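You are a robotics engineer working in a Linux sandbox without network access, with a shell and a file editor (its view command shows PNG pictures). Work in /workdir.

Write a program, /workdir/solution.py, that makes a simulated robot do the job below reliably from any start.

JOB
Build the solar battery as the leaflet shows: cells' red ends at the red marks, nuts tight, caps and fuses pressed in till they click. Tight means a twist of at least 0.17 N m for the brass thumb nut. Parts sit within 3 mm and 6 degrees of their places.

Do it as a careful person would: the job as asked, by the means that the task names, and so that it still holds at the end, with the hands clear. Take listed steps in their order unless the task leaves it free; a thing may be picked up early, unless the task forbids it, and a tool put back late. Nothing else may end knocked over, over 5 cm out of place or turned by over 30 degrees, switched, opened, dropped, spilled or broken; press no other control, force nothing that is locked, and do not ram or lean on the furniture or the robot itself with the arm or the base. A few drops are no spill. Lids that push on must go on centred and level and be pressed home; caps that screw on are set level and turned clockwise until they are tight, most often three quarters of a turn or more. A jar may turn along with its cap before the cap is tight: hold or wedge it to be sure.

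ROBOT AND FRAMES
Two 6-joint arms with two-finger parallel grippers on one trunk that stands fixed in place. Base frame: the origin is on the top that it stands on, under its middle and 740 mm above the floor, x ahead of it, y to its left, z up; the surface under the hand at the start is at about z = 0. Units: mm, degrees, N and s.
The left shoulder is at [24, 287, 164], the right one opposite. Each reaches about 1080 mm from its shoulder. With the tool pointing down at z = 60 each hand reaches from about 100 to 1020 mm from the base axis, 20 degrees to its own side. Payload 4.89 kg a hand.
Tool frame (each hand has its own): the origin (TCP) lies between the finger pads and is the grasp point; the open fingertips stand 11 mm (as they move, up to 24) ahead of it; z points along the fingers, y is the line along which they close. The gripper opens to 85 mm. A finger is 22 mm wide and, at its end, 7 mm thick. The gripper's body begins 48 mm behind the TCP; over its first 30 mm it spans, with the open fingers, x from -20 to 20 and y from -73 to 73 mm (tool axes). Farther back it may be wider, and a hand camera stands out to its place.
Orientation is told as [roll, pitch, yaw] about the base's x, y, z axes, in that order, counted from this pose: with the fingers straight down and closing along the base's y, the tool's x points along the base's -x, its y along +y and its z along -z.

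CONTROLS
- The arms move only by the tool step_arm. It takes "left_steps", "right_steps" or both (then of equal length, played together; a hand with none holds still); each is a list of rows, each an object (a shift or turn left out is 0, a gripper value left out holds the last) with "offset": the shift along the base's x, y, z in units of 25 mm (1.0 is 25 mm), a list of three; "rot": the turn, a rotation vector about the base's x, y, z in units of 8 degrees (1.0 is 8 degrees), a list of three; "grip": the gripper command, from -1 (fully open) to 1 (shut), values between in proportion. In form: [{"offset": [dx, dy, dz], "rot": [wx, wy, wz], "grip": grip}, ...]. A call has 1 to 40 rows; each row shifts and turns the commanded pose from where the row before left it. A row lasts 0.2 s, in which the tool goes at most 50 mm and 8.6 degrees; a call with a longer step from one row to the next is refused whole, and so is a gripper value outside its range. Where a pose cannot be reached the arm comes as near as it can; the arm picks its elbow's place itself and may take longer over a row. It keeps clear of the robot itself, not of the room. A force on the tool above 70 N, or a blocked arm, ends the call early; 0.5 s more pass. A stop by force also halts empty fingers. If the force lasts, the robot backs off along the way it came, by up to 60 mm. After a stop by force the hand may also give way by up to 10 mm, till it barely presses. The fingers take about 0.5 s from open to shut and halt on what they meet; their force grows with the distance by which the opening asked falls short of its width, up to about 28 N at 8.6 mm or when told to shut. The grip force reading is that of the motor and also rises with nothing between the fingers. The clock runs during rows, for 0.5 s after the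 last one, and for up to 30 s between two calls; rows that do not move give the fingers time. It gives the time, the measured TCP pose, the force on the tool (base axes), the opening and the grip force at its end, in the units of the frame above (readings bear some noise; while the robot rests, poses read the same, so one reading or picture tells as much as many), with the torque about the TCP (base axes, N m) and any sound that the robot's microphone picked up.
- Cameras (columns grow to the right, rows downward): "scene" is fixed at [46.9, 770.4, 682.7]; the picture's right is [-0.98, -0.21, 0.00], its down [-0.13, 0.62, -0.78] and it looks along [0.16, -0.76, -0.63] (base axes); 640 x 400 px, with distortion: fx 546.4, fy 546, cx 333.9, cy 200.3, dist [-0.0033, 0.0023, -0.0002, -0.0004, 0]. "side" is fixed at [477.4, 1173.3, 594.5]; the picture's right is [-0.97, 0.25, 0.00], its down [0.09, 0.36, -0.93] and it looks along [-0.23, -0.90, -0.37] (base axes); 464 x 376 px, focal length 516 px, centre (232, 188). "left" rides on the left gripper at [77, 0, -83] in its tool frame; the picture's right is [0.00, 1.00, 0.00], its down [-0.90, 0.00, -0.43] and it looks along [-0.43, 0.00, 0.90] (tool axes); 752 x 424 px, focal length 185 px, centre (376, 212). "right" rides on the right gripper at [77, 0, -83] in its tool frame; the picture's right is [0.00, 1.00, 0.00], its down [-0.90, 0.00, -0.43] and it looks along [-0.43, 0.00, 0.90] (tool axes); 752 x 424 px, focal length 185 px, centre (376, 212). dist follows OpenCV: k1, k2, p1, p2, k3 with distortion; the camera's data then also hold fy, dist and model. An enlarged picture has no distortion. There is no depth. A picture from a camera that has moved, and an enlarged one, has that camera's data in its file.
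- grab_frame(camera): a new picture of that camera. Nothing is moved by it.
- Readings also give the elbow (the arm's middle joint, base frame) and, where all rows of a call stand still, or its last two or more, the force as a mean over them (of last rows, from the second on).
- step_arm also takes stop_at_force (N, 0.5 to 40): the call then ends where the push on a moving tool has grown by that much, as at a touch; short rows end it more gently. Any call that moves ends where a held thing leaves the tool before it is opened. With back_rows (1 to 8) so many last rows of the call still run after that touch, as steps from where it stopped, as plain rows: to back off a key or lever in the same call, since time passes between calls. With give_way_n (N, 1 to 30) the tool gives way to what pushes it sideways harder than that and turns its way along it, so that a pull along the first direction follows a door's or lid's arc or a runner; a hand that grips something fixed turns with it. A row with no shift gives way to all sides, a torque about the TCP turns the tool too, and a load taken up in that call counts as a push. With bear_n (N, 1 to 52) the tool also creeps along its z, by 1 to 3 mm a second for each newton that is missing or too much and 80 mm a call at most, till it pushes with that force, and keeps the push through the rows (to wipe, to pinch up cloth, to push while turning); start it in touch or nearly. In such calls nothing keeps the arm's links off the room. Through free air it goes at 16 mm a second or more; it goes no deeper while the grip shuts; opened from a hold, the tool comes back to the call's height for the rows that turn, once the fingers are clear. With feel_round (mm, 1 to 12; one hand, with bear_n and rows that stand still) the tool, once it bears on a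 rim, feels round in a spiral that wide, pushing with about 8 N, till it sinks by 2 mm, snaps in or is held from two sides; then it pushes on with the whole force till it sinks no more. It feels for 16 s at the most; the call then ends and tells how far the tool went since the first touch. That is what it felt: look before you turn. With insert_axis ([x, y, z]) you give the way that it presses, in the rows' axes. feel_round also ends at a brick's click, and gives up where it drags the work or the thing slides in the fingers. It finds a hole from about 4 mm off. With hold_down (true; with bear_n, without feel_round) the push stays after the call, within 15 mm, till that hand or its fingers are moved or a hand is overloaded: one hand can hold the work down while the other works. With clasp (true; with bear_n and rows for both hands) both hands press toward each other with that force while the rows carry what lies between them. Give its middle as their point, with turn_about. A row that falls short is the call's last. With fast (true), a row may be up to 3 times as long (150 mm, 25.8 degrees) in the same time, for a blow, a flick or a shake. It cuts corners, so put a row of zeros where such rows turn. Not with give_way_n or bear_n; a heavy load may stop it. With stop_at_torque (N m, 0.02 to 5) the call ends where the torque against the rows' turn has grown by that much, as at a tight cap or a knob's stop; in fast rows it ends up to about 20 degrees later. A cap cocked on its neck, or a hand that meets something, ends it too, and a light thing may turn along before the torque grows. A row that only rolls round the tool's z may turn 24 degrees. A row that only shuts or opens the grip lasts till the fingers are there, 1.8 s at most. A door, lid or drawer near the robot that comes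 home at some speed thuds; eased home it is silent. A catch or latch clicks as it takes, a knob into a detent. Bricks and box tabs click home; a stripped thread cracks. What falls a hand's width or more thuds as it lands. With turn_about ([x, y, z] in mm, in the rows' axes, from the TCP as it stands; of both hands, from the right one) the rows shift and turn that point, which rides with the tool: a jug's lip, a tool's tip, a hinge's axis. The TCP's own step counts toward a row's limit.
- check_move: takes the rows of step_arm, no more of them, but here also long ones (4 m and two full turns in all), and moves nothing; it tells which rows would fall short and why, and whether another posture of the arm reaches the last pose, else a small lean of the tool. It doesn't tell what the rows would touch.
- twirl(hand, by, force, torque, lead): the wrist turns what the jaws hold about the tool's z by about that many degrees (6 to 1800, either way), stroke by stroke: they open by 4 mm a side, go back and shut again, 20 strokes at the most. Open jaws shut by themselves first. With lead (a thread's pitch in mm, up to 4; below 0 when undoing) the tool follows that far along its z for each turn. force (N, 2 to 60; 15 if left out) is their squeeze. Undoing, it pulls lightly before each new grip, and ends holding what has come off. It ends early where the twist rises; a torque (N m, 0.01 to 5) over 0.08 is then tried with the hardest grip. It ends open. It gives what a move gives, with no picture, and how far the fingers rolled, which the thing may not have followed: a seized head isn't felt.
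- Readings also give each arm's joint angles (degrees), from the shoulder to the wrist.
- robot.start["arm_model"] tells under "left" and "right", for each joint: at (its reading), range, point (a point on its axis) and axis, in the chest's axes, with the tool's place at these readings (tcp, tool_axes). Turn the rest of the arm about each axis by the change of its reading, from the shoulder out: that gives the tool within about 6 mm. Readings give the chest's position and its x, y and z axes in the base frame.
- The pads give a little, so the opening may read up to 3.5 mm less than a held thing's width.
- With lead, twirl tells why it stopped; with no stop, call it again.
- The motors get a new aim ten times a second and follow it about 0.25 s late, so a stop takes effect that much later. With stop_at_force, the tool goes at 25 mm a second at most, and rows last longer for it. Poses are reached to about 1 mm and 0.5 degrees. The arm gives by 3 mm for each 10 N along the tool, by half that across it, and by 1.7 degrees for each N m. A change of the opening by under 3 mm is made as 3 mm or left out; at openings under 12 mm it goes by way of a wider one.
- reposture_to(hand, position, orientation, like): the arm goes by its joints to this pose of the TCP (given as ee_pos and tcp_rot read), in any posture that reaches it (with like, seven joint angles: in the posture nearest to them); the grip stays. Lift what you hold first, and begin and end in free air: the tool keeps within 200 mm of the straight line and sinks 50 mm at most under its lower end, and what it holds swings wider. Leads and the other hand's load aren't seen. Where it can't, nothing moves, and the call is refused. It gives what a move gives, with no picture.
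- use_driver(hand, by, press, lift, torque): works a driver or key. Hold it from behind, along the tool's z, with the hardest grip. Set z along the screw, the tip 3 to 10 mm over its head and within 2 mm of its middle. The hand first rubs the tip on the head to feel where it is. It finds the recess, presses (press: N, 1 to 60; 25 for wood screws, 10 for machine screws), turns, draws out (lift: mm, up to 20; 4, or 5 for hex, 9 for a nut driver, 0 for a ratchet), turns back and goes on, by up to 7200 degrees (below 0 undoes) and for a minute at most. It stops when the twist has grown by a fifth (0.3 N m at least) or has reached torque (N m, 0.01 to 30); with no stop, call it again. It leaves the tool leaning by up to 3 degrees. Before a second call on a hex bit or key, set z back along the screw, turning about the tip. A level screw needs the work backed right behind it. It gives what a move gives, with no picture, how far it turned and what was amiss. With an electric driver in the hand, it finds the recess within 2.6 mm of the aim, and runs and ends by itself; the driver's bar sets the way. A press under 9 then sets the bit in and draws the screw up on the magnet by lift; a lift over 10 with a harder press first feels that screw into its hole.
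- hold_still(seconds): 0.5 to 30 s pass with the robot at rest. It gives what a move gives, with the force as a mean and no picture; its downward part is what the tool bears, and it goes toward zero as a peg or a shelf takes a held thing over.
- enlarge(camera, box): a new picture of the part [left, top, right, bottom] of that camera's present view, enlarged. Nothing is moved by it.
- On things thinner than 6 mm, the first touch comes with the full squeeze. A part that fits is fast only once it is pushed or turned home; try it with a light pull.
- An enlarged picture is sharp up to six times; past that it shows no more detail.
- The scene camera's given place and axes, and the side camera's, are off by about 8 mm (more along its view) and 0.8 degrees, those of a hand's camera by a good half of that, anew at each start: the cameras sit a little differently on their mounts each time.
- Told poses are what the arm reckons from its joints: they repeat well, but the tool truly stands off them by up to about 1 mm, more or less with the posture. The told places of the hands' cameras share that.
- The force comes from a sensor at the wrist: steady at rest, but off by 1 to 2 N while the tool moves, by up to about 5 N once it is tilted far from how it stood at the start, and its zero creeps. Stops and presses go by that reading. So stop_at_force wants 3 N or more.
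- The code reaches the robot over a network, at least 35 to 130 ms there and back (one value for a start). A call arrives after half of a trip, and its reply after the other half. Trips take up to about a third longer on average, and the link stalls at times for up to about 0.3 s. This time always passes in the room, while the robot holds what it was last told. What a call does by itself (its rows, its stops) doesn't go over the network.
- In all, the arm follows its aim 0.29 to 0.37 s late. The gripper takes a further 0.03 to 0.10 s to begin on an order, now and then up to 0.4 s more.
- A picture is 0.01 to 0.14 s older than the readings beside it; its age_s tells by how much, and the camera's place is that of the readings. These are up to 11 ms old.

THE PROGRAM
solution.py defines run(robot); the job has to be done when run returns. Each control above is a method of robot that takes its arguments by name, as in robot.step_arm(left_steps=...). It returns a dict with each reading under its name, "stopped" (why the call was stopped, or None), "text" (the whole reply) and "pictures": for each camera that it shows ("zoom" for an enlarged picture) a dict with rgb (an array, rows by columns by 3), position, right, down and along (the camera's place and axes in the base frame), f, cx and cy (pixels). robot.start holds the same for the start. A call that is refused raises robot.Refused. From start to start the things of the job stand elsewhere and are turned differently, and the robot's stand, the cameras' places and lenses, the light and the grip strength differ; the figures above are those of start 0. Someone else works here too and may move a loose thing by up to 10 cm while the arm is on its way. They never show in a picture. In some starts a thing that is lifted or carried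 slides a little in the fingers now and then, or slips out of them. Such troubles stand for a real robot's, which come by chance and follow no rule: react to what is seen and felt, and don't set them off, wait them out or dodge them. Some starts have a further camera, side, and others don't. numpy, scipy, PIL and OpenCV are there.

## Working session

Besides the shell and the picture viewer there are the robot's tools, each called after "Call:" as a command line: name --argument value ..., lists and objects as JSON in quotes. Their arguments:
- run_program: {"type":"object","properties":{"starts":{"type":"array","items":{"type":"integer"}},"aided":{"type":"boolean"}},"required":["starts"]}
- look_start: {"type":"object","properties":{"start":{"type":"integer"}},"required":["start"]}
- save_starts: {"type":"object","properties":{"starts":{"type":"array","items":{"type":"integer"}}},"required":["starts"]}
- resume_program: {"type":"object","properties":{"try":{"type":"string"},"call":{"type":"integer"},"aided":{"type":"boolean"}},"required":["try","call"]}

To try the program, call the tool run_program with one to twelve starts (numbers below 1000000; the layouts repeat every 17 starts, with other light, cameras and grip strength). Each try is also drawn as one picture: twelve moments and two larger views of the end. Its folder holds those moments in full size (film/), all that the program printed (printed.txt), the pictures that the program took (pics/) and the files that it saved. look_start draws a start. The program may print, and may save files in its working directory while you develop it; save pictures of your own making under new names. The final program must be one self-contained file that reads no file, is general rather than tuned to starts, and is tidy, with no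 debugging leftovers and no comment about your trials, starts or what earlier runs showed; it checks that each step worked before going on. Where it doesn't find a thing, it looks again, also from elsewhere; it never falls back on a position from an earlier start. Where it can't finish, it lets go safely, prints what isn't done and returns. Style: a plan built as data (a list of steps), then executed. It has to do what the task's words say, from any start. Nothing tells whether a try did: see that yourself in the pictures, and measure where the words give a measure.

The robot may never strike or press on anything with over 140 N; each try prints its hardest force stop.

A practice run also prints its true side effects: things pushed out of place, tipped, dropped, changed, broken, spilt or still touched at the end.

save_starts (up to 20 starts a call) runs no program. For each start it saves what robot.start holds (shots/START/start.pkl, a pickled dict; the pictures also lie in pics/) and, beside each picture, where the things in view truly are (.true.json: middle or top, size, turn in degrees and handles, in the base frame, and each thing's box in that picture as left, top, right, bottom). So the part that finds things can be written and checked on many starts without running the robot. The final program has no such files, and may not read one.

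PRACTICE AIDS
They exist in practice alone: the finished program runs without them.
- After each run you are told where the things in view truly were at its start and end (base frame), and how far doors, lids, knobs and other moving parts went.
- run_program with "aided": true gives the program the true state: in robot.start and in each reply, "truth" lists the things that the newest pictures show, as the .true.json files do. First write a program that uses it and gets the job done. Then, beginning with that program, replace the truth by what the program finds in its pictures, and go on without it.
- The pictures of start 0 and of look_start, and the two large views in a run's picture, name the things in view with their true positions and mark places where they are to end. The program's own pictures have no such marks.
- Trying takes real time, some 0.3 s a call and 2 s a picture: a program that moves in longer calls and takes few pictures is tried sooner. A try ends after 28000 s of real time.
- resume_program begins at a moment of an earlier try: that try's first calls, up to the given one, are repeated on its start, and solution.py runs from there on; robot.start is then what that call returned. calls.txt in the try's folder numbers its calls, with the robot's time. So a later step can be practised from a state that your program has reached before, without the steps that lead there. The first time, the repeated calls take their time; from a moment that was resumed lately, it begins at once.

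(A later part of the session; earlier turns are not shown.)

```bash
cd /workdir/dev; cat src/60_job.py
```

```text
# ---------------------------------------------------------------- doing the job

class Job(Bench):
    """Carries out the steps of the plan."""
    ATTEMPTS = 14
    TIGHT = 0.25
    LOWEST_CARRY = 30

    def __init__(self, robot):
        super().__init__(robot)
        self.held, self.floor = None, self.LOWEST_CARRY

    @property
    def clicked(self):
        """Whether a click has been heard since the last part was picked up."""
        return any(arm.clicked for arm in self.arms)

    def install(self, step):
        """Tries until the step's part sits in its seat; tells whether it does."""
        self.floor = self.LOWEST_CARRY
        for _ in range(self.ATTEMPTS):
            try:
                if self.attempt(step):
                    return True
            except Exception as trouble:
                print(f"{step.label}: {trouble}")
        return False

    def attempt(self, step):
        """Takes a part to the step's seat or, if it lies badly, to a better place; tells whether it is mounted."""
        fallen = self.put_back()
        if fallen:
            self.seek(step, fallen)
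        if not any(thing.part is step.part for thing in self.loose):
            self.survey(step.part)
        candidates = [thing for thing in self.loose if thing.part is step.part]
        if not candidates:
            self.inspect(Thing(step.part, shift(z=40) @ self.base.pose), self.arms[self.surveys % 2], None, self.WIDE)
            return False
        several = sum(other.part is step.part for other in PLAN) > 1
        thing = max(candidates, key=lambda each: each.support - each.tilt / 300
                    + several * (self.on_base(each) - norm(each.centre - self.base.centre) / 700))
        self.room.mind(self.assembly + [Thing(step.part, self.seat(step))])
        rough = self.surroundings(thing).to_seat(thing, self.seat(step), self.arms)
        expected = thing.centre
        thing = self.inspect(thing, rough.arm, thing.pose @ rough.grip) if rough else self.inspect(thing)
        if norm((thing.centre - expected)[:2]) > 25 and self.table.level(expected):
            self.loose = []
            raise Trouble(f"the {thing.part.name} has been moved, and maybe its tray")
        error = self.misfit(step, thing)
        if norm(error[:2]) < 2.5 and error[2] < step.let_go and norm(error[3:]) < 6:
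            return self.complete(step, thing, rough.arm if rough else self.arms[0])
        carry = self.choose(step, thing)
        if carry is None:
            self.drag(thing)
            return False
        self.pick(thing, carry)
        if carry.staged:
            self.set_down(carry.target)
            return False
        self.insert(step, thing, carry)
        return self.complete(step, thing, carry.arm)

    def choose(self, step, thing):
        """A carry to the seat or else one to the table that leads on to the seat; None if no grip reaches the thing."""
        around, seat = self.surroundings(thing), self.seat(step)
        direct = around.to_seat(thing, seat, self.arms)
        if direct and direct.cost < 5:
            return direct
        options = [(direct.cost - 4, direct)] if direct else []
        spots = self.table.free_spots(thing, self.parts(thing), seat[:3, 3])
        as_it_lies = shift(*-thing.centre[:2], -thing.corners[:, 2].min()) @ thing.pose
        for rest in [resting(thing.part, up) for up in thing.part.rests[:max(2, thing.rest)]] + [as_it_lies]:
            if rest is as_it_lies and (options or thing.on_edge and not self.on_base(thing)):
                break
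            for carry in around.to_table(thing, rest, spots)[:5]:
                placed = Thing(thing.part, carry.target)
                onward = around.to_seat(placed, seat, self.arms)
                if onward or rest is as_it_lies or placed.rest < thing.rest:
                    options.append((carry.cost / 2 + (onward.cost if onward else CHANCE.uniform(20, 24)), carry))
        return min(options, key=lambda option: option[0])[1] if options else None

    def drag(self, thing):
        """Draws a thing out of a tight spot with shut fingers bearing on its top."""
        way = self.surroundings(thing).to_open(thing)
        if way is None:
            thing.support -= 0.2
            raise Trouble(f"the {thing.part.name} can't be reached")
        arm, tool, move = way
        self.travel(arm, tool, opening=0)
        self.descend(arm, shift(z=8) @ tool, 6)
        arm.lower(shift(z=-4) @ tool, 4, 1.5)
        arm.shunned.append((tool, 1.5))
        arm.bear(7, 1)
        arm.bear(7, norm(move) / 15, move)
        thing.pose = shift(*move) @ thing.pose

    def pick(self, thing, carry):
        arm = carry.arm
        self.travel(arm, thing.pose @ carry.grip, opening=carry.opening)
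        tool = thing.pose @ carry.grip
        clear = 15 + thing.corners[:, 2].max() - tip_height(tool, carry.opening)
        self.descend(arm, shift(z=clear) @ tool, 8)
        view, others = arm.picture(thing.corners), self.parts(thing)
        if hidden(inner_points(thing), arm, arm.pose, others + [view.hand]) < 0.4:
            fit([thing], [view], others, (2, 2, 0.2, 0.5, 0.5, 2), (2.5, 1.5), view.frame[:3, :3])
            if thing.support < min(0.25 + thing.part.radius / 150, SURE):
                raise Trouble(f"the {thing.part.name} has been moved")
        tool = thing.pose @ carry.grip
        self.descend(arm, tool, 6, slack=2)
        arm.grip(0)
        slip = step_between(inverse(carry.grip), inverse(arm.pose) @ thing.pose)
        carry.grip = inverse(moved(inverse(carry.grip), slip * [1, 0, 1, 0, 1, 0]))
        if not -3.5 < arm.width - carry.width < 2.5:
            arm.shunned.append((tool, 1.5))
            arm.grip(carry.opening)
            raise Trouble(f"the jaws didn't get hold of the {thing.part.name}")
        self.held = (thing, carry, thing.pose)
        self.track_load()
        for each in self.arms:
            each.clicked = False

    def track_load(self):
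        """Takes the held thing to be where the hand has it now."""
        thing, carry, _ = self.held
        thing.pose = carry.arm.pose @ inverse(carry.grip)
        carry.arm.load = apply(inverse(carry.arm.pose), edge_points(thing)[::3])

    def descend(self, arm, tool, force, slack=0.0):
        """Goes down to a pose where nothing should be in the way."""
        if tool[2, 3] < arm.aim[2, 3] and arm.lower(tool, force, 5) and arm.pose[2, 3] - tool[2, 3] > slack:
            arm.shunned.append((tool, 1.5))
            raise Trouble(f"the {arm.name} hand met something on its way down")

    def carry_to(self, target):
        """Takes the held thing to a pose or just above it: by a low way, unless something unseen was met on one."""
        thing, carry, _ = self.held
        arm, around, tool = carry.arm, self.surroundings(thing), target @ carry.grip
        self.track_load()
        way = around.low_way(arm, tool, self.floor, self.table.back)
        self.set_out(arm, [*way, tool])
        arrived = arm.follow(way[1:], 30, stop_at_force=10)
        self.track_load()
        if not arrived:
            self.floor = around.top
            raise Trouble(f"the {arm.name} hand met something on its way")
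        if not carry.holds:
            raise Trouble(f"the {thing.part.name} slipped out")

    def release(self):
        _, carry, _ = self.held
        self.track_load()
        carry.arm.grip(carry.width + Surroundings.RELEASE)
        self.held, carry.arm.load = None, NO_LOAD

    def set_down(self, target):
        _, carry, _ = self.held
        self.carry_to(target)
        carry.arm.lower(shift(z=12) @ target @ carry.grip, 8, 5)
        carry.arm.lower(shift(z=-3) @ target @ carry.grip, 4, 1.5)
        self.release()

    def put_back(self):
        """Empties the hand by putting what it holds back where it came from; failing that, gives the lost thing."""
        if not self.held:
            return None
        thing, carry, origin = self.held
        with contextlib.suppress(Trouble):
            if carry.holds:
                return self.set_down(origin)
        with contextlib.suppress(Trouble):
            if carry.holds:
                carry.arm.lower(shift(z=-thing.corners[:, 2].min()) @ carry.arm.aim, 6, 5)
        self.release()
        return thing

    def seek(self, step, thing):
        """Looks for a fallen part in its seat and round where it fell; failing that, calls for a fresh survey."""
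        fall = self.surroundings(thing).close_up(thing.centre).headroom(edge_points(thing))[0].min()
        thing.pose = shift(z=-fall) @ thing.pose
        with contextlib.suppress(Trouble):
            if norm(self.misfit(step, thing)[:2]) < 20:
                self.check(step, thing)
        try:
            self.inspect(thing)
        except Trouble:
            self.loose = []

    def line_up(self, step, thing, carry):
        """Looks at the held part over its seat; gives the tool's pose that would seat it."""
        arm, spin = carry.arm, pose(rotation=(inverse(self.seat(step)) @ carry.target)[:3, :3])
        above = shift(z=step.entry + Surroundings.CLEARANCE + step.aside / 7)
        sideways = (carry.target @ carry.grip)[:3, 1]
        places = [above @ shift(*side * step.aside * sideways) @ carry.target for side in (1, -1)]
        costs = [self.room.strain(arm, (place @ carry.grip)[None])[0] + norm(place[:3, 3] - thing.centre) / 100
                 + 2 * (apply(place, thing.part.corners)[:, 0].max() > self.table.back) for place in places]
        self.carry_to(places[np.argmin(costs)])
        seated = Thing(thing.part, carry.target)
        view = arm.picture(np.vstack([seated.corners, thing.corners]), 45 if thing.part.radius < 100 else 5)
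        if not self.follow_base([view], thing):
            self.loose = []
            raise Trouble("the base has been moved")
        firm, slid = Thing(thing.part, thing.pose), Thing(thing.part, thing.pose)
        fit([firm], [view], self.parts(thing), (0.4, 0.2, 0.25, 0.2, 0.4, 0.2), (1.5, 1, 1), arm.pose[:3, :3])
        fit([slid], [view], self.parts(thing), (2, 0.2, 2, 0.3, 5, 0.3), (5, 3, 1.5, 1), arm.pose[:3, :3])
        best = slid if slid.support > firm.support + 0.12 else firm
        thing.pose, thing.support = best.pose, best.support
        if best.support < LIKELY:
            raise Trouble(f"the {thing.part.name} has slid in the fingers")
        carry.grip = inverse(thing.pose) @ arm.pose
        carry.target = self.seat(step) @ spin
        if step.aside:
            self.carry_to(above @ carry.target)
        return carry.target @ carry.grip

    def insert(self, step, thing, carry):
        """Puts the held part into its seat, feeling round for it if need be, and lets go."""
        arm, weight = carry.arm, 8 if thing.part is CELL else 4
        hops = [radius * np.array([np.cos(spin), np.sin(spin)]) for radius, count in ((0, 1), (0.9, 6), (1.8, 9))
                for spin in np.linspace(0, 2 * np.pi, count, endpoint=False)]
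        heights = []
        for some in (hops[:1], hops + hops[:1]):
            tool = self.line_up(step, thing, carry)
            self.descend(arm, shift(z=step.entry + 4) @ tool, 10, slack=4)
            for hop in some:
                arm.move([shift(*hop, step.entry + 4) @ tool], pace=8)
                arm.lower(shift(*hop, -1) @ tool, weight, 1.5)
                heights.append(arm.pose[2, 3] - tool[2, 3])
                rim, touch = np.median(heights), arm.pose[:2, 3]
                mouth = max((step.entry + step.let_go) / 2, step.entry - 4, rim - 2.5)
                if 1.5 < heights[-1] < (mouth if len(heights) < 3 else min(mouth, rim - 0.5)):
                    arm.bear(15, 2, give_way_n=3)
                skid = norm(arm.pose[:2, 3] - touch)
                if arm.pose[2, 3] - tool[2, 3] + skid / 2 < step.let_go + np.clip(rim - step.entry - 0.5, 0, 3):
                    return self.release()
                arm.move([shift(z=4) @ arm.pose])
                if arm.reading("ft_force")[2] < -weight - 4:
                    return self.release()
        raise Trouble(f"the {thing.part.name} doesn't go in")

    def complete(self, step, thing, arm):
        """Tightens or presses the part as the step asks, and checks that it sits."""
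        for _ in range(3):
            firm = {"tighten": self.tighten, "press": self.press}.get(step.finish, lambda *_: True)(step, thing, arm)
            error = self.check(step, thing, arm)
            if norm(error[:2]) > 2.5 or norm(error[3:]) > 10:
                break
            if firm and abs(error[2]) < 2 and norm(error[3:]) < 5:
                self.loose.remove(thing)
                self.mounted[step] = thing
                return True
            if not step.finish:
                self.press(step, thing, arm)
        raise Trouble(f"the {thing.part.name} doesn't sit right")

    def nearest_seat(self, step, thing):
        """The step's seat, turned as the thing is if its symmetry allows."""
        spins = self.seat(step) @ turns_of(step.part)
        return spins[np.argmax(spins[:, :3, 0] @ thing.pose[:3, 0])]

    def misfit(self, step, thing):
        """The shift and turn by which the thing is off its seat."""
        return step_between(self.nearest_seat(step, thing), thing.pose) * [1, 1, 1, 1, 1, thing.part.symmetry < ROUND]

    def check(self, step, thing, arm=None):
        """Looks at a part that should be in its seat; gives how far it is from there."""
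        views = self.look(thing, 45 if thing.part.radius < 100 else 5, arm)
        self.follow_base(views)
        others, seat = self.parts(thing), self.nearest_seat(step, thing)
        best = Thing(thing.part, seat)
        fit([best], views, others, (0.6, 0.6, 0.4, 0.05, 0.05, 1), (2, 1.5, 1))
        raised = [Thing(thing.part, shift(z=share * step.entry) @ seat) for share in (0.3, 0.65, 1)]
        for each in raised:
            fit([each], views, others, (3, 3, 3, 4, 4, 4))
        best = max([best] + [each for each in raised if each.support > best.support + 0.1], key=standing)
        if best.support < (LIKELY if step.finish else SURE):
            raise Trouble(f"the {thing.part.name} isn't in its seat")
        thing.pose, thing.support = best.pose, best.support
        return self.misfit(step, thing)

    def stand_over(self, point, arm, opening, turning):
        """Brings a hand to just above a point; gives the arm and its pose with the fingertips at the point.

        turning: the hand must be upright and free to roll.
        """
        around = self.surroundings()
        tools = pokes(point, opening, (0,) if turning else (0, -15, 15))
        options = []
        for each in self.arms:
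            costs = around.arm_cost(each, tools)
            rolls = each.posture(np.vstack([tools, each.aim[None]]))[0][:, 3]
            blocked = np.mean(np.isinf(costs[abs(rolls[:-1]) < 160])) * turning
            costs = costs + leans(tools) / 15 + abs(rolls[:-1] - rolls[-1]) / 200 + 2 * (each is not arm) + 20 * blocked
            options.append((costs.min(), each, tools[costs.argmin()]))
        cost, arm, tool = min(options, key=lambda option: option[0])
        if np.isinf(cost):
            raise Trouble("no hand can get there")
        self.travel(arm, tool, opening=opening)
        if turning:
            self.make_way(arm, tools)
        return arm, tool

    def press(self, step, thing, arm):
        """Presses the part down with shut fingers; tells whether it has clicked."""
        if not self.clicked:
            top = self.seat(step)[:3, 3] * [1, 1, 0] + thing.corners[:, 2].max() * Z
            arm, tool = self.stand_over(top, arm, 0, False)
            arm.lower(shift(z=-step.entry) @ tool, 5)
            for force in (30, 52) if step.finish else (15,):
                if not self.clicked:
                    arm.bear(force, 2.5)
            arm.move([shift(z=15) @ tool], pace=10)
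        return self.clicked

    def tighten(self, step, thing, arm):
        """Runs the nut down its stud, with the fingertips staying above the busbar; tells whether it has come tight."""
        lowest = self.seat(step)[:3, 3] + 11.5 * Z
        spare = max(thing.corners[:, 2].max() - 6.5 - lowest[2], 0)
        arm, tool = self.stand_over(lowest, arm, 34, True)
        self.descend(arm, shift(z=spare) @ tool, 6, slack=2)
        for _ in range(4):
            if arm.twirl(self.TIGHT, lead=float(np.clip(spare / 3, 0.1, 1))):
                return True
            spare, roll = max(spare - 2.7, 0), step_between(np.eye(4), inverse(tool) @ arm.pose)[5]
            arm.move([shift(z=spare) @ tool @ turn(Z, roll)])
        return False

    def withdraw(self):
        """Empties the hands and takes them up and away from the work."""
        with contextlib.suppress(Trouble):
            self.put_back()
        for arm in self.arms:
            if not any(arm.is_at(stand) for stand in self.room.stands[arm]):
                with contextlib.suppress(Trouble):
                    self.travel(arm, self.room.stands[arm][0], parking=True)


def run(robot):
    job = Job(robot)
    remaining = list(PLAN)
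    while remaining and job.install(remaining[0]):
        remaining.pop(0)
    job.withdraw()
    print("Not done: " + ", ".join(step.label for step in remaining) if remaining else "The battery is built.")
```

```bash
cd /workdir/dev; cat src/50_bench.py
```

```text
# ---------------------------------------------------------------- knowing where things are

class Bench:
    """The arms and all that is known of the table; moves the cameras about to keep that knowledge fresh."""
    SURVEYS = ((0, 0), (120, 15), (-120, -15), (60, 30))
    BEARINGS = (((-5, -12), (22, 12)), ((25, -15), (42, 15)))
    CLOSE, WIDE = 18, 130

    def __init__(self, robot):
        self.arms = [Arm(robot, "left"), Arm(robot, "right")]
        self.room = Room(robot, self.arms)
        self.span = (self.arms[1].pose[1, 3] - 100, min(self.arms[0].pose[1, 3] + 300, 680))
        self.base, self.table, self.surveys = None, None, 0
        self.loose, self.mounted = [], {}

    @property
    def assembly(self):
        return [self.base, *self.mounted.values()] if self.base else []

    def parts(self, *without):
        return [thing for thing in self.assembly + self.loose if thing not in without]

    def surroundings(self, *without):
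        return Surroundings(self.room, self.parts(*without) + (self.table.fixtures if self.table else []))

    def travel(self, arm, tool, opening=None, parking=False):
        """Takes the empty hand up, and then over everything to the pose or to the clear height above it."""
        around = self.surroundings()
        risen, above = around.lifted(np.array([arm.aim, tool]))
        way = around.lifted(self.room.way(arm, risen, above))
        self.set_out(arm, [risen, *way, tool], parking)
        arm.move(way, opening=opening)

    def set_out(self, arm, tools, parking=False):
        """Raises the hand to the first of the poses, and makes sure that the arm can go on through the others."""
        if tools[0][2, 3] > arm.aim[2, 3] + 1 and not arm.follow(tools[:1], 20) and arm.reply["stopped"]:
            raise Trouble(f"the {arm.name} hand is caught")
        if not parking:
            self.make_way(arm, tools)
        if not arm.reaches(tools[1:]):
            arm.shunned.append((tools[-1], np.inf))
            raise Trouble(f"the {arm.name} hand can't get there")

    def make_way(self, arm, tools):
        """Has the other arm stand aside for these poses of the arm."""
        other, stand = self.room.other(arm), self.room.stand_for(arm, tools)
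        if not other.is_at(stand):
            self.travel(other, stand, parking=True)

    def sweep(self):
        """Pictures of the whole table; each sweep takes them from other places than the one before."""
        offset, yaw = self.SURVEYS[self.surveys % len(self.SURVEYS)]
        self.surveys += 1
        count = int(np.ceil((self.span[1] - self.span[0]) / 250)) + 1
        stations = np.clip(np.linspace(*self.span, count) + offset, *self.span)
        views = []
        for arm in self.arms:
            mine = [y for y in stations[::-arm.side] if (y - np.median(stations)) * arm.side > -10]
            shots = [(shift(x, y, 335) @ turn(Z, yaw) @ turn(Y, tilt) @ TOOL_DOWN, edges)
                     for y in mine for x, tilt, edges in ((340, 10, (20, 310)), (440, 0, (270, 590)))]
            taken = []
            for tool, edges in shots:
                if np.isfinite(self.room.strain(arm, tool[None])[0]):
                    self.travel(arm, tool, opening=85)
                    taken.append(arm.picture([(x, tool[1, 3] + y, 0) for x in edges for y in (-215, 215)], 0))
            if arm.table_colour is None:
                arm.table_colour = table_colour([view.rgb for view in taken])
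            views += taken
        return views

    def survey(self, sought):
        """Finds the base and all loose parts afresh."""
        for arm in self.arms:
            if not arm.elbow_up:
                arm.unfold()
        views = self.sweep()
        self.find_base(views)
        for arm in self.arms[::-1]:
            if not arm.calibrated:
                self.table = Table(views)
                self.calibrate(arm)
        self.table.refresh(views)
        self.loose = list(filter(self.plausible, identify(FAMILIES, views, self.assembly, self.on_table, sought)))

    def on_table(self, view, pixel):
        """The level on which a part seen at that pixel would lie; none beyond where parts can be."""
        point = view.on_level(pixel, 10)
        within = 40 < point[0] < self.table.back - 3 and abs(point[1] - self.base.centre[1]) < 620
        return {self.table.level(point)} if within else ()

    def on_base(self, thing):
        return (abs(apply(inverse(self.base.pose), thing.centre)) < BASE.corners.max(0))[:2].all()

    def plausible(self, thing):
        """Whether a find can be believed; among the base's many edges, a plain patch of colour needs more proof."""
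        plain = thing.part in CAPS and thing.tilt > 20 or thing.part in BUSBARS and thing.tilt > 150
        in_range = thing.centre[2] < 155 and thing.corners[:, 0].min() < self.table.back - 5
        return in_range and thing.weight > 20 and thing.support > 0.78 * (plain and self.on_base(thing))

    def find_base(self, views):
        """Finds the base, with what is mounted on it, wherever it stands in the views."""
        solids = [dataclasses.replace(solid, colour="any", centre=apply(step.seat, solid.centre))
                  for step in self.mounted for solid in step.part.solids]
        built = Part("battery", BASE.solids + solids, BASE.spots) if solids else BASE
        groups = [[view for view in views if view.arm is arm] for arm in self.arms] + [[view] for view in views]
        found = [thing for group in groups for thing in search(built, group, [], lambda *_: (-6, 4))]
        if not found:
            raise Trouble("the base is not to be seen")
        self.base = self.base or Thing(BASE, np.eye(4))
        self.place_base(max(found, key=standing).pose)
        self.room.mind(self.assembly)

    def place_base(self, frame):
        """Takes the base, with what is mounted on it, to stand level on the table where a fit has put its top."""
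        level = shift(*apply(frame, 84 * Z)[:2]) @ turn(Z, np.degrees(np.arctan2(frame[1, 0], frame[0, 0])))
        change, self.base.pose = level @ inverse(self.base.pose), level
        for thing in self.mounted.values():
            thing.pose = change @ thing.pose

    def calibrate(self, arm):
        """Looks at the base from six sides to learn how the camera sits on the hand."""
        around, plates = self.surroundings(), self.base.centre * [1, 1, 0] + 84 * Z
        tools = around.lifted(np.array([arm.viewpoint(plates, height, yaw, 8, aside) for yaw in range(0, 360, 30)
                                        for height in (150, 270) for aside in (-25, 0, 25)]))
        tools = tools[self.room.strain(arm, tools) < 0.6]
        traits = np.c_[tools[:, :3, 3] / 100, 1.5 * tools[:, :2, 0]]
        chosen = [0]
        while len(chosen) < min(6, len(tools)):
            chosen.append(norm(traits[:, None] - traits[chosen]).min(1).argmax())
        if len(chosen) > 1:
            views = []
            for tool in sorted(tools[chosen], key=lambda each: arm.posture(each[None])[0][0, 3]):
                self.travel(arm, tool)
                views.append(arm.picture(self.base.corners, 5))
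            arm.calibrated = calibrate(arm, views, self.base)
            if not arm.calibrated and self.surveys < 3:
                raise Trouble("the base has been moved")

    def look(self, thing, margin, handy=None, like=None):
        """Two pictures of the thing from places that see it unhindered, and not always from the same ones.

        handy: the arm that had best take them. like: a tool pose to stay near to.
        """
        around, others = self.surroundings(), self.parts(thing)
        height = max(240 - thing.centre[2], 150, 1.7 * thing.part.radius, 1.9 * margin)
        options = []
        for arm, bearings in itertools.product(self.arms, self.BEARINGS):
            extra = 3 * (handy not in (arm, None)) + bearings[0][0] / 15
            if any(option[0] < extra + 1.5 for option in options):
                continue
            for yaw, tilt in itertools.product(range(0, 360, 30), (0, 20, -20)):
                tools = np.array([arm.viewpoint(thing.centre, height, yaw, *each, tilt) for each in bearings])
                tools = around.lifted(tools)
                distance = tools[:, 2, 3].mean() - thing.centre[2]
                cost = self.room.strain(arm, tools).sum() + abs(tilt) / 30 + distance / 100
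                if np.isfinite(cost):
                    rolls = arm.posture(np.array([tools[1], arm.aim if like is None else like]))[0][:, 3]
                    unseen = sum(hidden(inner_points(thing), arm, tool, others) for tool in tools)
                    cost += np.ptp(rolls) / 200 + 4 * unseen
                    options.append((cost + extra + CHANCE.uniform(0, 0.25), arm, tools))
        if not options:
            raise Trouble(f"no camera gets near the {thing.part.name}")
        _, arm, tools = min(options, key=lambda option: option[0])
        views = []
        for tool in tools:
            self.travel(arm, tool, opening=85)
            views.append(arm.picture(thing.corners, margin))
        return views

    def recognise(self, thing, views, margin):
        """What the views show of the thing's family within the margin round its place, other than the known parts."""
        known, reach, bottom = self.parts(), thing.part.radius + margin, thing.corners[:, 2].min()
        raised = {bottom} if bottom > 14 or self.on_base(thing) else set()

        def levels(view, pixel):
            near = norm(view.on_level(pixel, thing.centre[2]) - thing.centre) < reach
            return raised | {self.table.level(view.on_level(pixel, 10))} if near else ()

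        def credible(each):
            confirms = thing.support > thing.part.proof and norm(each.centre - thing.centre) < 6
            needed = each.part.proof - 0.08 * confirms if margin == self.CLOSE else SURE
            needed = needed if each.part is thing.part else 0.6
            new = not any(overlap(each, other) for other in self.loose)
            return each.support > needed and self.plausible(each) and new

        unmoved = Thing(thing.part, thing.pose)
        fit([unmoved], views, known, (3, 3, 3, 4, 4, 4), (4, 2.5, 1.5, 1))
        doubt(unmoved, views, known, raised | {self.table.level(thing.centre)})
        found = identify([family for family in FAMILIES if thing.part in family], views, known, levels, thing.part, 12)
        found = list(filter(credible, contest(found, [unmoved])))
        if not any(each.part is thing.part and each.support > PLAIN for each in found):
            hunt = Hunt(thing.part, views, known + self.table.fixtures, thing.centre, reach)
            found = contest(found, sorted(filter(credible, hunt.finds()), key=standing)[-1:])
        return [straightened(righted(each, views), views, known) for each in found]

    def inspect(self, thing, handy=None, like=None, margin=CLOSE):
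        """Looks closely at where a loose thing was seen, and round about if it has gone; gives it as it lies now."""
        widened = False
        for _ in range(6):
            views = self.look(thing, margin, handy, like)
            self.loose = [other for other in self.loose if other is not thing]
            found = self.recognise(thing, views, margin)
            self.loose += found
            alike, widened = [each for each in found if each.part is thing.part], widened or margin == self.WIDE
            if alike:
                expected, thing = thing.centre, max(alike, key=standing)
                if margin == self.CLOSE and norm(thing.centre - expected) < self.CLOSE:
                    return thing
            elif widened:
                break
            margin = self.CLOSE if alike else self.WIDE
        raise Trouble(f"the {thing.part.name} is not where it was")

    def follow_base(self, views, *others):
        """Fits the base and what is mounted on it to the views."""
        others = self.loose + [thing for thing in others if thing not in self.loose]
        before = self.base.pose
        self.place_base(before)
        found = fit(self.assembly, views, others, (3, 3, 0.4, 0.1, 0.1, 2))
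        if not found:
            self.place_base(before)
        return found

    def seat(self, step):
        """The step's seat, on the studs as they really stand."""
        seat = self.base.pose @ step.seat
        studs = [(apply(self.base.pose @ other.seat, stud), apply(thing.pose, stud))
                 for other, thing in self.mounted.items() if other.part is CELL for stud in ((0, 33, 85), (0, -33, 85))]
        studs += [(apply(self.base.pose, post),) * 2 for post in ((104, 33, 94), (-104, -33, 94))]
        studs = np.array([each for each in studs if norm((each[0] - seat[:3, 3])[:2]) < 30])
        if not len(studs):
            return seat
        drawn, real = studs[:, 0] * [1, 1, 0], studs[:, 1] * [1, 1, 0]
        twist = np.degrees(np.cross(unit(drawn[0] - drawn[-1]), unit(real[0] - real[-1])))
        return moved(seat, np.r_[np.mean(real - drawn, 0), twist])
```

```bash
cd /workdir/dev; cat src/40_room.py
```

```text
# ---------------------------------------------------------------- room to move

class Relief:
    """The height of things over a patch of the table, also when they are thickened by some margins."""

    def __init__(self, things, low, high, pitch, margins):
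        self.low, self.pitch = np.array(low[:2], float), pitch
        self.shape = np.ceil((np.array(high[:2]) - self.low) / pitch).astype(int)
        heights = np.zeros(self.shape, np.float32)
        for thing in things:
            back = inverse(thing.pose)
            for solid in thing.part.solids:
                cells = self.cells(apply(thing.pose, solid.corners))
                (x0, y0), (x1, y1) = cells.min(0), cells.max(0) + 1
                if solid.half[2] > PAINT and x1 - x0 > 1 and y1 - y0 > 1:
                    places = np.moveaxis(np.mgrid[x0:x1, y0:y1, :1][..., 0], 0, -1) * pitch + [*self.low, 500]
                    drop = cast([solid], apply(back, places), np.broadcast_to(-back[:3, 2], places.shape))[0]
                    heights[x0:x1, y0:y1] = np.maximum(heights[x0:x1, y0:y1], 500 - drop)
        sizes = [2 * round(margin / pitch) + 1 for margin in margins]
        discs = [cv2.getStructuringElement(cv2.MORPH_ELLIPSE, (size, size)) for size in sizes]
        self.levels = [cv2.dilate(heights, each) for each in discs]

    def cells(self, points):
        return np.clip(np.rint((points[..., :2] - self.low) / self.pitch).astype(int), 0, self.shape - 1)

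    def headroom(self, points):
        """For each margin, how far the points lie above the things."""
        cells = self.cells(points)
        flat = cells[..., 0] * self.shape[1] + cells[..., 1]
        return np.array([points[..., 2] - level.ravel()[flat] for level in self.levels])


class Table:
    """What a survey shows besides the parts: where the table is bare, the trays and the leaflet."""
    PITCH = 4

    def __init__(self, views):
        self.grid = np.moveaxis(np.mgrid[0:700:self.PITCH, -1100:1300:self.PITCH, 6:7][..., 0], 0, -1).astype(float)
        self.refresh(views)
        self.leaflet, self.back = [], 560
        behind_trays = self.grid[..., 0] > min([tray.corners[:, 0].max() for tray in self.trays], default=450)
        strips = self.patches(self.seen(views, "paper", (1, 88)) * behind_trays, 1000)
        for patch in sorted(strips, key=lambda strip: strip[:, 0].min())[:1]:
            self.back, sides = patch[:, 0].min(), (patch[:, 1].min(), patch[:, 1].max())
            sheet = Part("leaflet", [box("paper", (300, np.ptp(sides) + 20, 8), 150, 0, -4)])
            self.leaflet = [Thing(sheet, shift(self.back, np.mean(sides)) @ turn(Y, -50))]

    def refresh(self, views):
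        """Notes where the table is bare and where the trays stand."""
        self.elbow_room = self.PITCH * cv2.distanceTransform(self.seen(views, "table", (1, 1)), cv2.DIST_L2, 3)
        self.trays = []
        for patch in self.patches(self.seen(views, "wood", (5, 5)), 8000):
            (x, y), (length, width), angle = cv2.minAreaRect(patch.astype(np.float32))
            solids = [box("any", (length, width, 6))]
            solids += [box("any", (5, width + 2, 10.5), side * (length - 3) / 2) for side in (-1, 1)]
            solids += [box("any", (length + 2, 5, 10.5), 0, side * (width - 3) / 2) for side in (-1, 1)]
            if not self.level(x * X + y * Y):
                self.trays.append(Thing(Part("tray", solids), shift(x, y) @ turn(Z, angle)))

    @property
    def fixtures(self):
        return self.trays + self.leaflet

    def seen(self, views, colour, least):
        """Where some view shows the colour, in patches of at least that many cells each way."""
        mask = np.uint8(np.max([view.likeness_at(self.grid, colour) > 0.5 for view in views], 0))
        mask = cv2.morphologyEx(mask, cv2.MORPH_CLOSE, np.ones((3, 3)))
        return cv2.morphologyEx(mask, cv2.MORPH_OPEN, np.ones(least))

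    def patches(self, mask, least_area):
        _, labels, stats, _ = cv2.connectedComponentsWithStats(np.uint8(mask))
        areas = stats[1:, cv2.CC_STAT_AREA] * self.PITCH ** 2
        return [self.grid[labels == index + 1][:, :2] for index in np.argsort(-areas) if areas[index] > least_area]

    def level(self, point):
        """The height of the tray or of the table under a point."""
        return 6 * any(fills(tray, point * [1, 1, 0] + 3 * Z) for tray in self.trays)

    def free_spots(self, thing, others, goal):
        """Places, some way apart, where the thing would have the bare table to itself, each with a cost."""
        spots, room = self.grid[::5, ::5].reshape(-1, 3) * [1, 1, 0], self.elbow_room[::5, ::5].ravel()
        for other in others:
            local = apply(inverse(other.pose), spots + other.centre * Z) - other.part.centre
            apart = norm(np.maximum(abs(local) - np.ptp(other.part.corners, axis=0) / 2, 0))
            room = np.minimum(room, apart - 0.4 * other.corners[:, 2].max())
        room, away = room - thing.part.radius, norm(spots - thing.centre)
        usable = (spots[:, 0] > 100) & (spots[:, 0] < self.back - 20) & (room > 15) & (away > 50)
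        cramped = np.maximum(50 - room, 0) + np.maximum(180 - spots[:, 0], 0)
        costs = cramped / 25 + away / 800 + norm(spots - goal) / 250
        chosen = []
        for index in np.flatnonzero(usable)[np.argsort(costs[usable])]:
            if len(chosen) < 10 and all(norm(spots[index] - place) > 90 for place, _ in chosen):
                chosen.append((spots[index], costs[index]))
        return chosen


class Room:
    """Where the arms may go: clear of themselves, the walls and the fixed cameras. The idle arm stands aside."""
    STANDS = ((65, 380), (95, 300), (45, 330), (30, 400), (15, 400), (0, 400), (-15, 400))
    UNDER_SHOULDER = ((150, 165, 195, 225), (70, 88, 112, 999))

    def __init__(self, robot, arms):
        self.arms = arms
        self.cameras = np.array([picture["position"] for name, picture in robot.start["pictures"].items()
                                 if name in ("scene", "side")])
        self.sides = (min(arms[1].pose[1, 3] - 470, -520), max(arms[0].pose[1, 3] + 250, 900))
        self.stands = {}
        self.mind([])

    def mind(self, things):
        """Notes how far each arm may swing outward before its shoulder meets a thing, and where it can stand aside."""
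        points = np.vstack([0 * X] + [edge_points(thing) for thing in things])
        for arm in self.arms:
            out = (points - arm.root)[:, :2] * [1, arm.side]
            out = out[points[:, 2] > np.interp(norm(out), *self.UNDER_SHOULDER)]
            arm.most_swing = 60 + np.degrees(np.arctan2(out[:, 1], out[:, 0])).min(initial=180)
            stands = np.array([shift(*arm.root[:2]) @ turn(Z, arm.side * swing)
                               @ shift(reach, -arm.side * arm.wrist_offset, 270)
                               @ turn(Z, -arm.side * swing / 2) @ TOOL_DOWN for swing, reach in self.STANDS])
            free = arm.posture(stands)[2] & (self.leeway(arm, arm.balls(stands)) >= 5)
            self.stands[arm] = stands[free][:3] if free.any() else stands[-1:]

    def other(self, arm):
        return self.arms[arm is self.arms[0]]

    def leeway(self, arm, balls):
        """For each pose, how far the arm is from coming too near itself or the room."""
        limb, radii = balls[:, LIMB, :3], balls[:, LIMB, 3]
        return np.min([gaps(balls[:, HAND], balls[:, TRUNK]) - 20,
                       (limb[..., 1] - radii).min(1) - self.sides[0], self.sides[1] - (limb[..., 1] + radii).max(1),
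                       730 - (limb[..., 0] + radii).max(1),
                       (norm(limb[..., :2] - [-40, 0]) - radii).min(1) - 35,
                       (norm(limb[:, :, None] - self.cameras).min(2) - radii).min(1) - 70], 0)

    def passing(self, arm, balls):
        """For each stand of the other arm and each pose, how far the arm is from coming too near it."""
        other = self.other(arm)
        return np.array([gaps(balls[:, OUTER], stand) - 28 for stand in other.balls(self.stands[other])])

    def strain(self, arm, tools):
        """A cost for each tool pose: small where the arm is at ease, infinite where it can't or mustn't be."""
        angles, corners, in_reach = arm.posture(tools)
        balls = arm.balls(tools)
        room = np.minimum(self.leeway(arm, balls), self.passing(arm, balls).max(0))
        cost = (np.clip(1 - room / 30, 0, 1) + np.clip(3 - room / 2, 0, 3)
                + np.clip(abs(angles[:, 3]) - 140, 0, 30) / 60
                + np.clip(norm(corners[:, -1] - arm.root) - 680, 0, 200) / 150)
        for tool, penalty in arm.shunned:
            along = (norm(tools[:, :3, 3] - tool[:3, 3]) < 20) & (angle_between(tools[:, :3, 2], tool[:3, 2]) < 10)
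            turned_alike = angle_between(tools[:, :3, 0], tool[:3, 0]) < 25
            cost += np.where(along, np.where(turned_alike, penalty, min(penalty / 5, 2)), 0)
        return np.where(in_reach & (room > 0), cost, np.inf)

    def way(self, arm, start, end):
        """Poses that lead from start to end, if need be by a bow round the arm's own column or away from the wall."""
        direct = arm.path(start, end)
        middle = direct[len(direct) // 2 - 1]
        outward = unit((middle[:3, 3] - arm.root) * [1, 1, 0])
        vias = [shift(*bow * outward) @ middle for bow in (0, -60, 60, -130, 130, -220)]
        ways = np.array([arm.path(start, via, 6) + arm.path(via, end, 6) for via in vias])
        return ways[np.isinf(self.strain(arm, ways.reshape(-1, 4, 4))).reshape(len(ways), -1).sum(1).argmin()]

    def stand_for(self, arm, tools):
        """The stand at which the other arm leaves the most room for these poses."""
        other = self.other(arm)
        room = np.minimum(self.passing(arm, arm.balls(np.array(tools))).min(1), 25)
        return self.stands[other][np.argmax(room + [4 * other.is_at(stand) for stand in self.stands[other]])]


# ---------------------------------------------------------------- choosing grips

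def tip_height(tools, openings):
    """The height of the fingertips' lowest corner at each tool pose."""
    across, closing, along, height = np.moveaxis(tools[..., 2, :], -1, 0)
    return height + fingertip(openings) * along - 11 * abs(across) - (openings / 2 + 7) * abs(closing)


@functools.lru_cache(None)
def grips_of(part):
    """Ways to hold a part: the tool's poses in the part's frame, the widths, and costs for the poorer holds.

    A round face is held only where the pads reach well past its middle; else it would be squeezed out.
    """
    grips = []
    for number, pinch in enumerate(part.pinches):
        faces, closing = pinch.faces, np.eye(3)[pinch.axis]
        width, area = 2 * faces.half[pinch.axis], 4 * faces.half.prod() / faces.half[pinch.axis]
        face = np.insert(list(itertools.product(np.linspace(-0.95, 0.95, 20), repeat=2)), pinch.axis, 0, 1) * faces.half
        face[:, 1] *= 2.5 / faces.half[1] if faces.round else 1
        pads = np.array([(x, side * (width / 2 + 3), -z) for x in np.linspace(-11, 11, 7)
                         for side in (-1, 1) for z in range(0, 17, 4)])
        turns = [(turn(Z, spin), np.eye(4)) for spin in range(0, 360, 15)] if faces.round else \
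            [(np.eye(4), turn(Z, spin)) for spin in (0, 180)]
        pitch = 2 if faces.round or area > 500 else 1
        for slant in range(0, 360, 15):
            along = apply(turn(closing, slant), -X if pinch.axis == 2 else -Z)
            axes, extent = np.c_[np.cross(closing, along), closing, along], abs(along) @ faces.half
            offsets = np.arange(-10, 11, 2.5 * pitch) if slant % 90 else [0]
            depths = np.arange(4.5, np.clip(2 * extent - 1.9, 7, 17), pitch)
            tips = np.array([(offset, 0, depth - extent) for offset in offsets for depth in depths])
            relative = face @ axes - tips[:, None]
            held = (relative[..., 2] < 0) & (abs(relative[..., 0]) < 11)
            if faces.round:
                held = np.tile(held.reshape(-1, 20, 20).all(1), 20)
            hold = held.mean(1) * area
            costs = (3 * np.maximum(1 - hold / min(0.7 * area, 300), 0) + 0.3 * number + pinch.risk
                     + abs(held @ face @ axes[:, 0]) / np.maximum(held.sum(1), 1) / 8)
            points = faces.centre + (tips[:, None] + pads) @ axes.T
            free = ((part.corners - faces.centre) @ along).min() > tips[:, 2] - 48
            for solid in part.solids:
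                free &= (abs(points - solid.centre) > solid.half + 1.5).any(2).all(1)
            for index in np.flatnonzero(free & (hold > min(45, 0.4 * area))):
                tool = pose(faces.centre + axes @ (tips[index] - fingertip(width) * Z), axes)
                grips += [(before @ tool @ after, width, costs[index]) for before, after in turns]
    return tuple(np.array(each) for each in zip(*grips))


def edge_points(thing):
    return apply(thing.pose, np.vstack([solid_edges(solid, 999 * X, 2)[0] for solid in thing.part.solids]))


@functools.lru_cache(None)
def hand_points(opening):
    solids = gripper(opening).solids
    return np.vstack([solid_edges(solid, 999 * X, 5)[0] for solid in solids] + [gripper(opening).corners])


def pokes(point, opening, slants):
    """Tool poses with the fingertips at a point; at a slant, it is their lower edge that is there."""
    return np.array([shift(*point) @ turn(Z, yaw) @ turn(Y, slant) @ TOOL_DOWN
                     @ shift(11 * np.sign(slant), 0, -fingertip(opening))
                     for slant in slants for yaw in range(0, 360, 15)])


def spokes(tool, lengths):
    """No shift, and level shifts of these lengths in eight directions about the tool."""
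    closing = unit(tool[:3, 1] * [1, 1, 0])
    return [0 * X] + [length * apply(turn(Z, heading), closing) for length in lengths for heading in range(0, 360, 45)]


def leans(tools):
    return angle_between(tools[..., :3, 2], -Z)


@dataclass
class Carry:
    """How a thing is taken and where it goes.

    grip: the tool's pose in the thing's frame. staged: it goes to the table.
    """
    cost: float
    arm: Arm
    grip: np.ndarray
    width: float
    opening: float
    target: np.ndarray = None
    staged: bool = False

    @property
    def holds(self):
        return self.arm.width > self.width - 5


class Surroundings:
    """The things that a hand has to keep clear of, and what it costs to be among them."""
    STEEPEST = 62
    RELEASE = 5
    CLEARANCE = 18

    def __init__(self, room, things):
        self.room, self.things = room, things
        self.coarse = Relief(things, (-100, -1200), (900, 1400), 6, (45,))
        self.top = 22 + max([100] + [thing.corners[:, 2].max() for thing in things if thing.part.name != "leaflet"])

    def close_up(self, point):
        return Relief(self.things, point - 260, point + 260, 1, (1.4, 3, 7))

    def lifted(self, tools, load=None):
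        """The tool poses raised, if need be, until the hand and its load (points in the tool's frame) clear all."""
        points = apply_each(tools, np.vstack([gripper(30).corners] + ([] if load is None else [load])))
        lacking = np.maximum(self.top - points[..., 2], 10 - self.coarse.headroom(points)[0])
        tools = tools.copy()
        tools[:, 2, 3] += np.maximum(lacking.max(1), 0)
        return tools

    def low_way(self, arm, end, floor, back):
        """Poses that take the arm's load to the pose end, or just above it, so that it has little way to fall.

        The load keeps close above the things under it, but no lower than floor. It goes round the high ones,
        by a shift at each end of the way and a bow between, and stays in front of x = back.
        """
        relief = Relief(self.things, (-100, -1200), (900, 1400), 4, (12,))
        direct = np.array([arm.aim] * 8 + arm.path(arm.aim, end, 22) + [end] * 8)
        held = apply_each(direct, arm.load)
        points = np.hstack([held, apply_each(direct, hand_points(round(arm.width))[::3])])
        bottoms, index = held[..., 2].min(1), np.arange(len(direct))[:, None]
        leaving, arriving = np.interp(index, (0, 7, 29), (0, 1, 0)), np.interp(index, (7, 29, 37), (0, 1, 0))
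        sideways = unit(np.cross(Z, end[:3, 3] - arm.aim[:3, 3]))
        options = []
        for out, into, bow in itertools.product(spokes(arm.aim, (110, 200)), spokes(end, (100, 150)), (0, -300, 300)):
            shifts = leaving * out + arriving * into + leaving * arriving * bow * sideways
            needed = maximum_filter1d(bottoms + self.CLEARANCE - relief.headroom(points + shifts[:, None])[0].min(1), 3)
            shifts[:, 2] = np.maximum(needed, max(floor, bottoms.min())) - bottoms
            shifts[[0, -1], 2] = np.maximum(shifts[[0, -1], 2], 0)
            risks = 0.5 + (np.maximum(needed, floor) / 35) ** 2 + 15 * (held[..., 0].max(1) + shifts[:, 0] > back)
            lengths = norm(np.diff(direct[:, :3, 3] + shifts, axis=0, prepend=direct[:1, :3, 3]))
            options.append((risks @ lengths, shifts))
        allowed, best = min(self.room.strain(arm, direct[[0, -1]]).max(), 2) + 0.7, (np.inf, None)
        for risk, shifts in sorted(options, key=lambda option: option[0]):
            if risk < best[0]:
                way = direct.copy()
                way[:, :3, 3] += shifts
                way[:, 2, 3] += maximum_filter1d(np.maximum(-self.wrist_room(arm, way), 0), 3)
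                excess = np.clip(self.room.strain(arm, way) - allowed, 0, 20).sum()
                best = min(best, (risk + 1000 * excess, way), key=lambda option: option[0])
        return best[1]

    def wrist_room(self, arm, tools):
        wrist = arm.balls(tools)[:, WRIST]
        return (self.coarse.headroom(wrist)[0] - wrist[..., 3]).min(1)

    def arm_cost(self, arm, tools, load=None):
        cost = np.maximum(self.room.strain(arm, tools), self.room.strain(arm, self.lifted(tools, load)))
        cost += np.interp(leans(tools), (0, 45, 60), (0, 1.8, 4))
        return np.where((self.wrist_room(arm, tools) > 0) & (leans(tools) < self.STEEPEST), cost, np.inf)

    @staticmethod
    def hand_cost(relief, tools, openings):
        points = np.vstack([hand_points(round(opening)) for opening in openings])
        touches = np.hstack([relief.headroom(apply_each(some, points)).min(-1) < 1
                             for some in np.array_split(tools, 1 + len(tools) // 100)])
        return np.where(touches[0], np.inf, 0.9 * touches[1] + 0.4 * touches[2])

    def takes(self, thing, arms, grips, widths, costs):
        """Ways to take the thing with these grips, the cheapest first."""
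        tools, floor = thing.pose @ grips, np.clip(thing.corners[:, 2].min(), 0, 6)
        usable = np.flatnonzero((leans(tools) < self.STEEPEST) & (abs(tools[:, 2, 1]) < 0.6)
                                & (tip_height(tools, widths) > floor + 1) & (widths < 80))
        relief = self.close_up(thing.centre)
        found = []
        for width in set(widths[usable]):
            some = usable[widths[usable] == width]
            by_arm = [self.arm_cost(arm, tools[some]) + costs[some] + 0.1 * abs(tools[some, 2, 1]) * 57 for arm in arms]
            worth_it = np.argsort(np.min(by_arm, 0))[:min(600, np.isfinite(np.min(by_arm, 0)).sum())]
            if not len(worth_it):
                continue
            openings = [min(width + extra, 85) for extra in (16, 8)]
            by_opening = np.array([self.hand_cost(relief, tools[some[worth_it]], (width, opening)) + extra_cost
                                   for opening, extra_cost in zip(openings, (0, 0.5))])
            for arm, arm_costs in zip(arms, by_arm):
                found += [Carry(cost, arm, grips[index], width, openings[choice]) for cost, index, choice
                          in zip(arm_costs[worth_it] + by_opening.min(0), some[worth_it], by_opening.argmin(0))
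                          if np.isfinite(cost)]
        return sorted(found, key=lambda carry: carry.cost)

    def with_target(self, part, carry, targets, relief, extra=0.0):
        """The carry with the cheapest of the targets."""
        tools = targets @ carry.grip
        costs = self.arm_cost(carry.arm, tools, apply(inverse(carry.grip), part.corners)) + extra
        costs = costs + abs(carry.arm.posture(tools)[0][:, 3]) / 900
        near = np.argsort(costs)[:24]
        costs = costs[near] + self.hand_cost(relief, tools[near], (carry.width + self.RELEASE,))
        return dataclasses.replace(carry, cost=carry.cost + costs.min(), target=targets[near[costs.argmin()]])

    def to_seat(self, thing, seat, arms):
        """The cheapest way to carry the thing straight to its seat, or None."""
        targets, relief = seat @ turns_of(thing.part), self.close_up(seat[:3, 3])
        grips, widths, costs = grips_of(thing.part)
        suit = (leans(grips) < self.STEEPEST) & (abs(grips[:, 2, 1]) < 0.1) & (tip_height(grips, widths) > 1)
        takes = self.takes(thing, arms, grips[suit], widths[suit], costs[suit])
        best = None
        for arm in arms:
            for carry in [each for each in takes if each.arm is arm][:40]:
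                if best is None or carry.cost < best.cost - 0.15:
                    carry = self.with_target(thing.part, carry, targets, relief)
                    best = carry if carry.cost < (best.cost if best else np.inf) else best
        return best

    def to_open(self, thing):
        """How to drag a thing by its top to where it can be gripped: the arm, its pose and the shift; or None.

        A thing that stands on edge is dragged so that it tips onto its underside.
        """
        relief, outline = self.close_up(thing.centre), edge_points(thing)
        clearance = cv2.distanceTransform(np.uint8(relief.levels[0] < max(outline[:, 2].min(), 0) + 3), cv2.DIST_L2, 3)

        def tipping(move):
            downward = -unit(move) @ thing.pose[:3, 2]
            return thing.on_edge * (2 * downward ** 2 + downward)

        ends = []
        for heading in range(0, 360, 15):
            track = np.outer(np.arange(0, 151, 5), apply(turn(Z, heading), X))
            room = clearance[tuple(np.moveaxis(relief.cells(outline + track[:, None]), -1, 0))]
            free = np.logical_and.accumulate(np.diff((room == 0).sum(1), prepend=len(outline)) <= 0)
            ends += [(min(room[index].min(), 30) - index / 2, track[index]) for index in np.flatnonzero(free)[4:]]
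        moves = []
        for _, move in sorted(ends, key=lambda end: -end[0] - 30 * tipping(end[1])):
            if len(moves) < 8 and all(norm(move - other) > 25 for other in moves):
                moves.append(move)
        height = outline[:, 2].max()
        top = outline[outline[:, 2] > height - 3].mean(0) * [1, 1, 0] + height * Z
        options = [(np.inf, None)]
        for move in moves:
            tools = pokes(top + 3 * unit(move), 0, (0, -2, 2, -15, 15, -30, 30, -45, 45))
            onward = self.takes(Thing(thing.part, shift(*move) @ thing.pose), self.room.arms, *grips_of(thing.part))
            hand = np.max([self.hand_cost(relief, shift(*share * move) @ tools, (0,))
                           for share in (0, 0.3, 0.65, 1)], 0)
            extra = (onward[0].cost if onward else CHANCE.uniform(15, 18)) + norm(move) / 100 - 8 * tipping(move)
            for arm in self.room.arms:
                costs = hand + np.maximum(self.arm_cost(arm, tools), self.arm_cost(arm, shift(*move) @ tools))
                options.append((costs.min() + extra, (arm, tools[costs.argmin()], move)))
        return min(options, key=lambda option: option[0])[1]

    def awkwardness(self, frames):
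        """For poses of a thing on the table, what it would cost to take it from the side of its top."""
        top = frames[0, :3, 2] * [1, 1, 0]
        lean = shift(z=25) @ turn(np.cross(Z, top), 45) @ turn(Z, np.degrees(np.arctan2(top[1], top[0])))
        tools = frames @ pose(rotation=frames[0, :3, :3].T) @ lean
        return np.min([self.arm_cost(arm, tools @ turn(Z, spin) @ TOOL_DOWN)
                       for arm in self.room.arms for spin in (0, 180)], 0).clip(0, 8)

    def to_table(self, thing, rest, spots):
        """Ways to take the thing and set it down in that pose on one of the spots, the cheapest first."""
        rests = rest @ turns_of(thing.part)

        def rest_for(grips, widths):
            """The pose that suits each grip, raised if the fingertips would else be in the table."""
            ups = rests[:, 2, :3].T
            frames = rests[np.argmin(grips[:, :3, 2] @ ups + 2 * abs(grips[:, :3, 1] @ ups), -1)]
            drops = np.maximum(1.5 - tip_height(frames @ grips, widths), 0)
            frames[:, 2, 3] += drops
            return frames, drops

        grips, widths, costs = grips_of(thing.part)
        frames, drops = rest_for(grips, widths)
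        suit = (leans(frames @ grips) < self.STEEPEST) & (abs((frames @ grips)[:, 2, 1]) < 0.35) & (drops < 6)
        takes = self.takes(thing, self.room.arms, grips[suit], widths[suit], (costs + drops / 3)[suit])
        takes = [carry for arm in self.room.arms for carry in [each for each in takes if each.arm is arm][:2]]
        carries = []
        for place, extra in spots if takes else ():
            relief = Relief(self.things, place - 200, place + 200, 3, (3, 6, 12))
            places = np.array([shift(*place) @ turn(Z, spin) for spin in range(0, 360, 30)])
            extra = extra + self.awkwardness(places @ rest) / 2
            ways = [self.with_target(thing.part, carry, places @ rest_for(carry.grip[None], carry.width)[0],
                                     relief, extra) for carry in takes]
            carries.append(min(ways, key=lambda carry: carry.cost))
        return sorted((dataclasses.replace(carry, staged=True) for carry in carries if np.isfinite(carry.cost)),
                      key=lambda carry: carry.cost)
```

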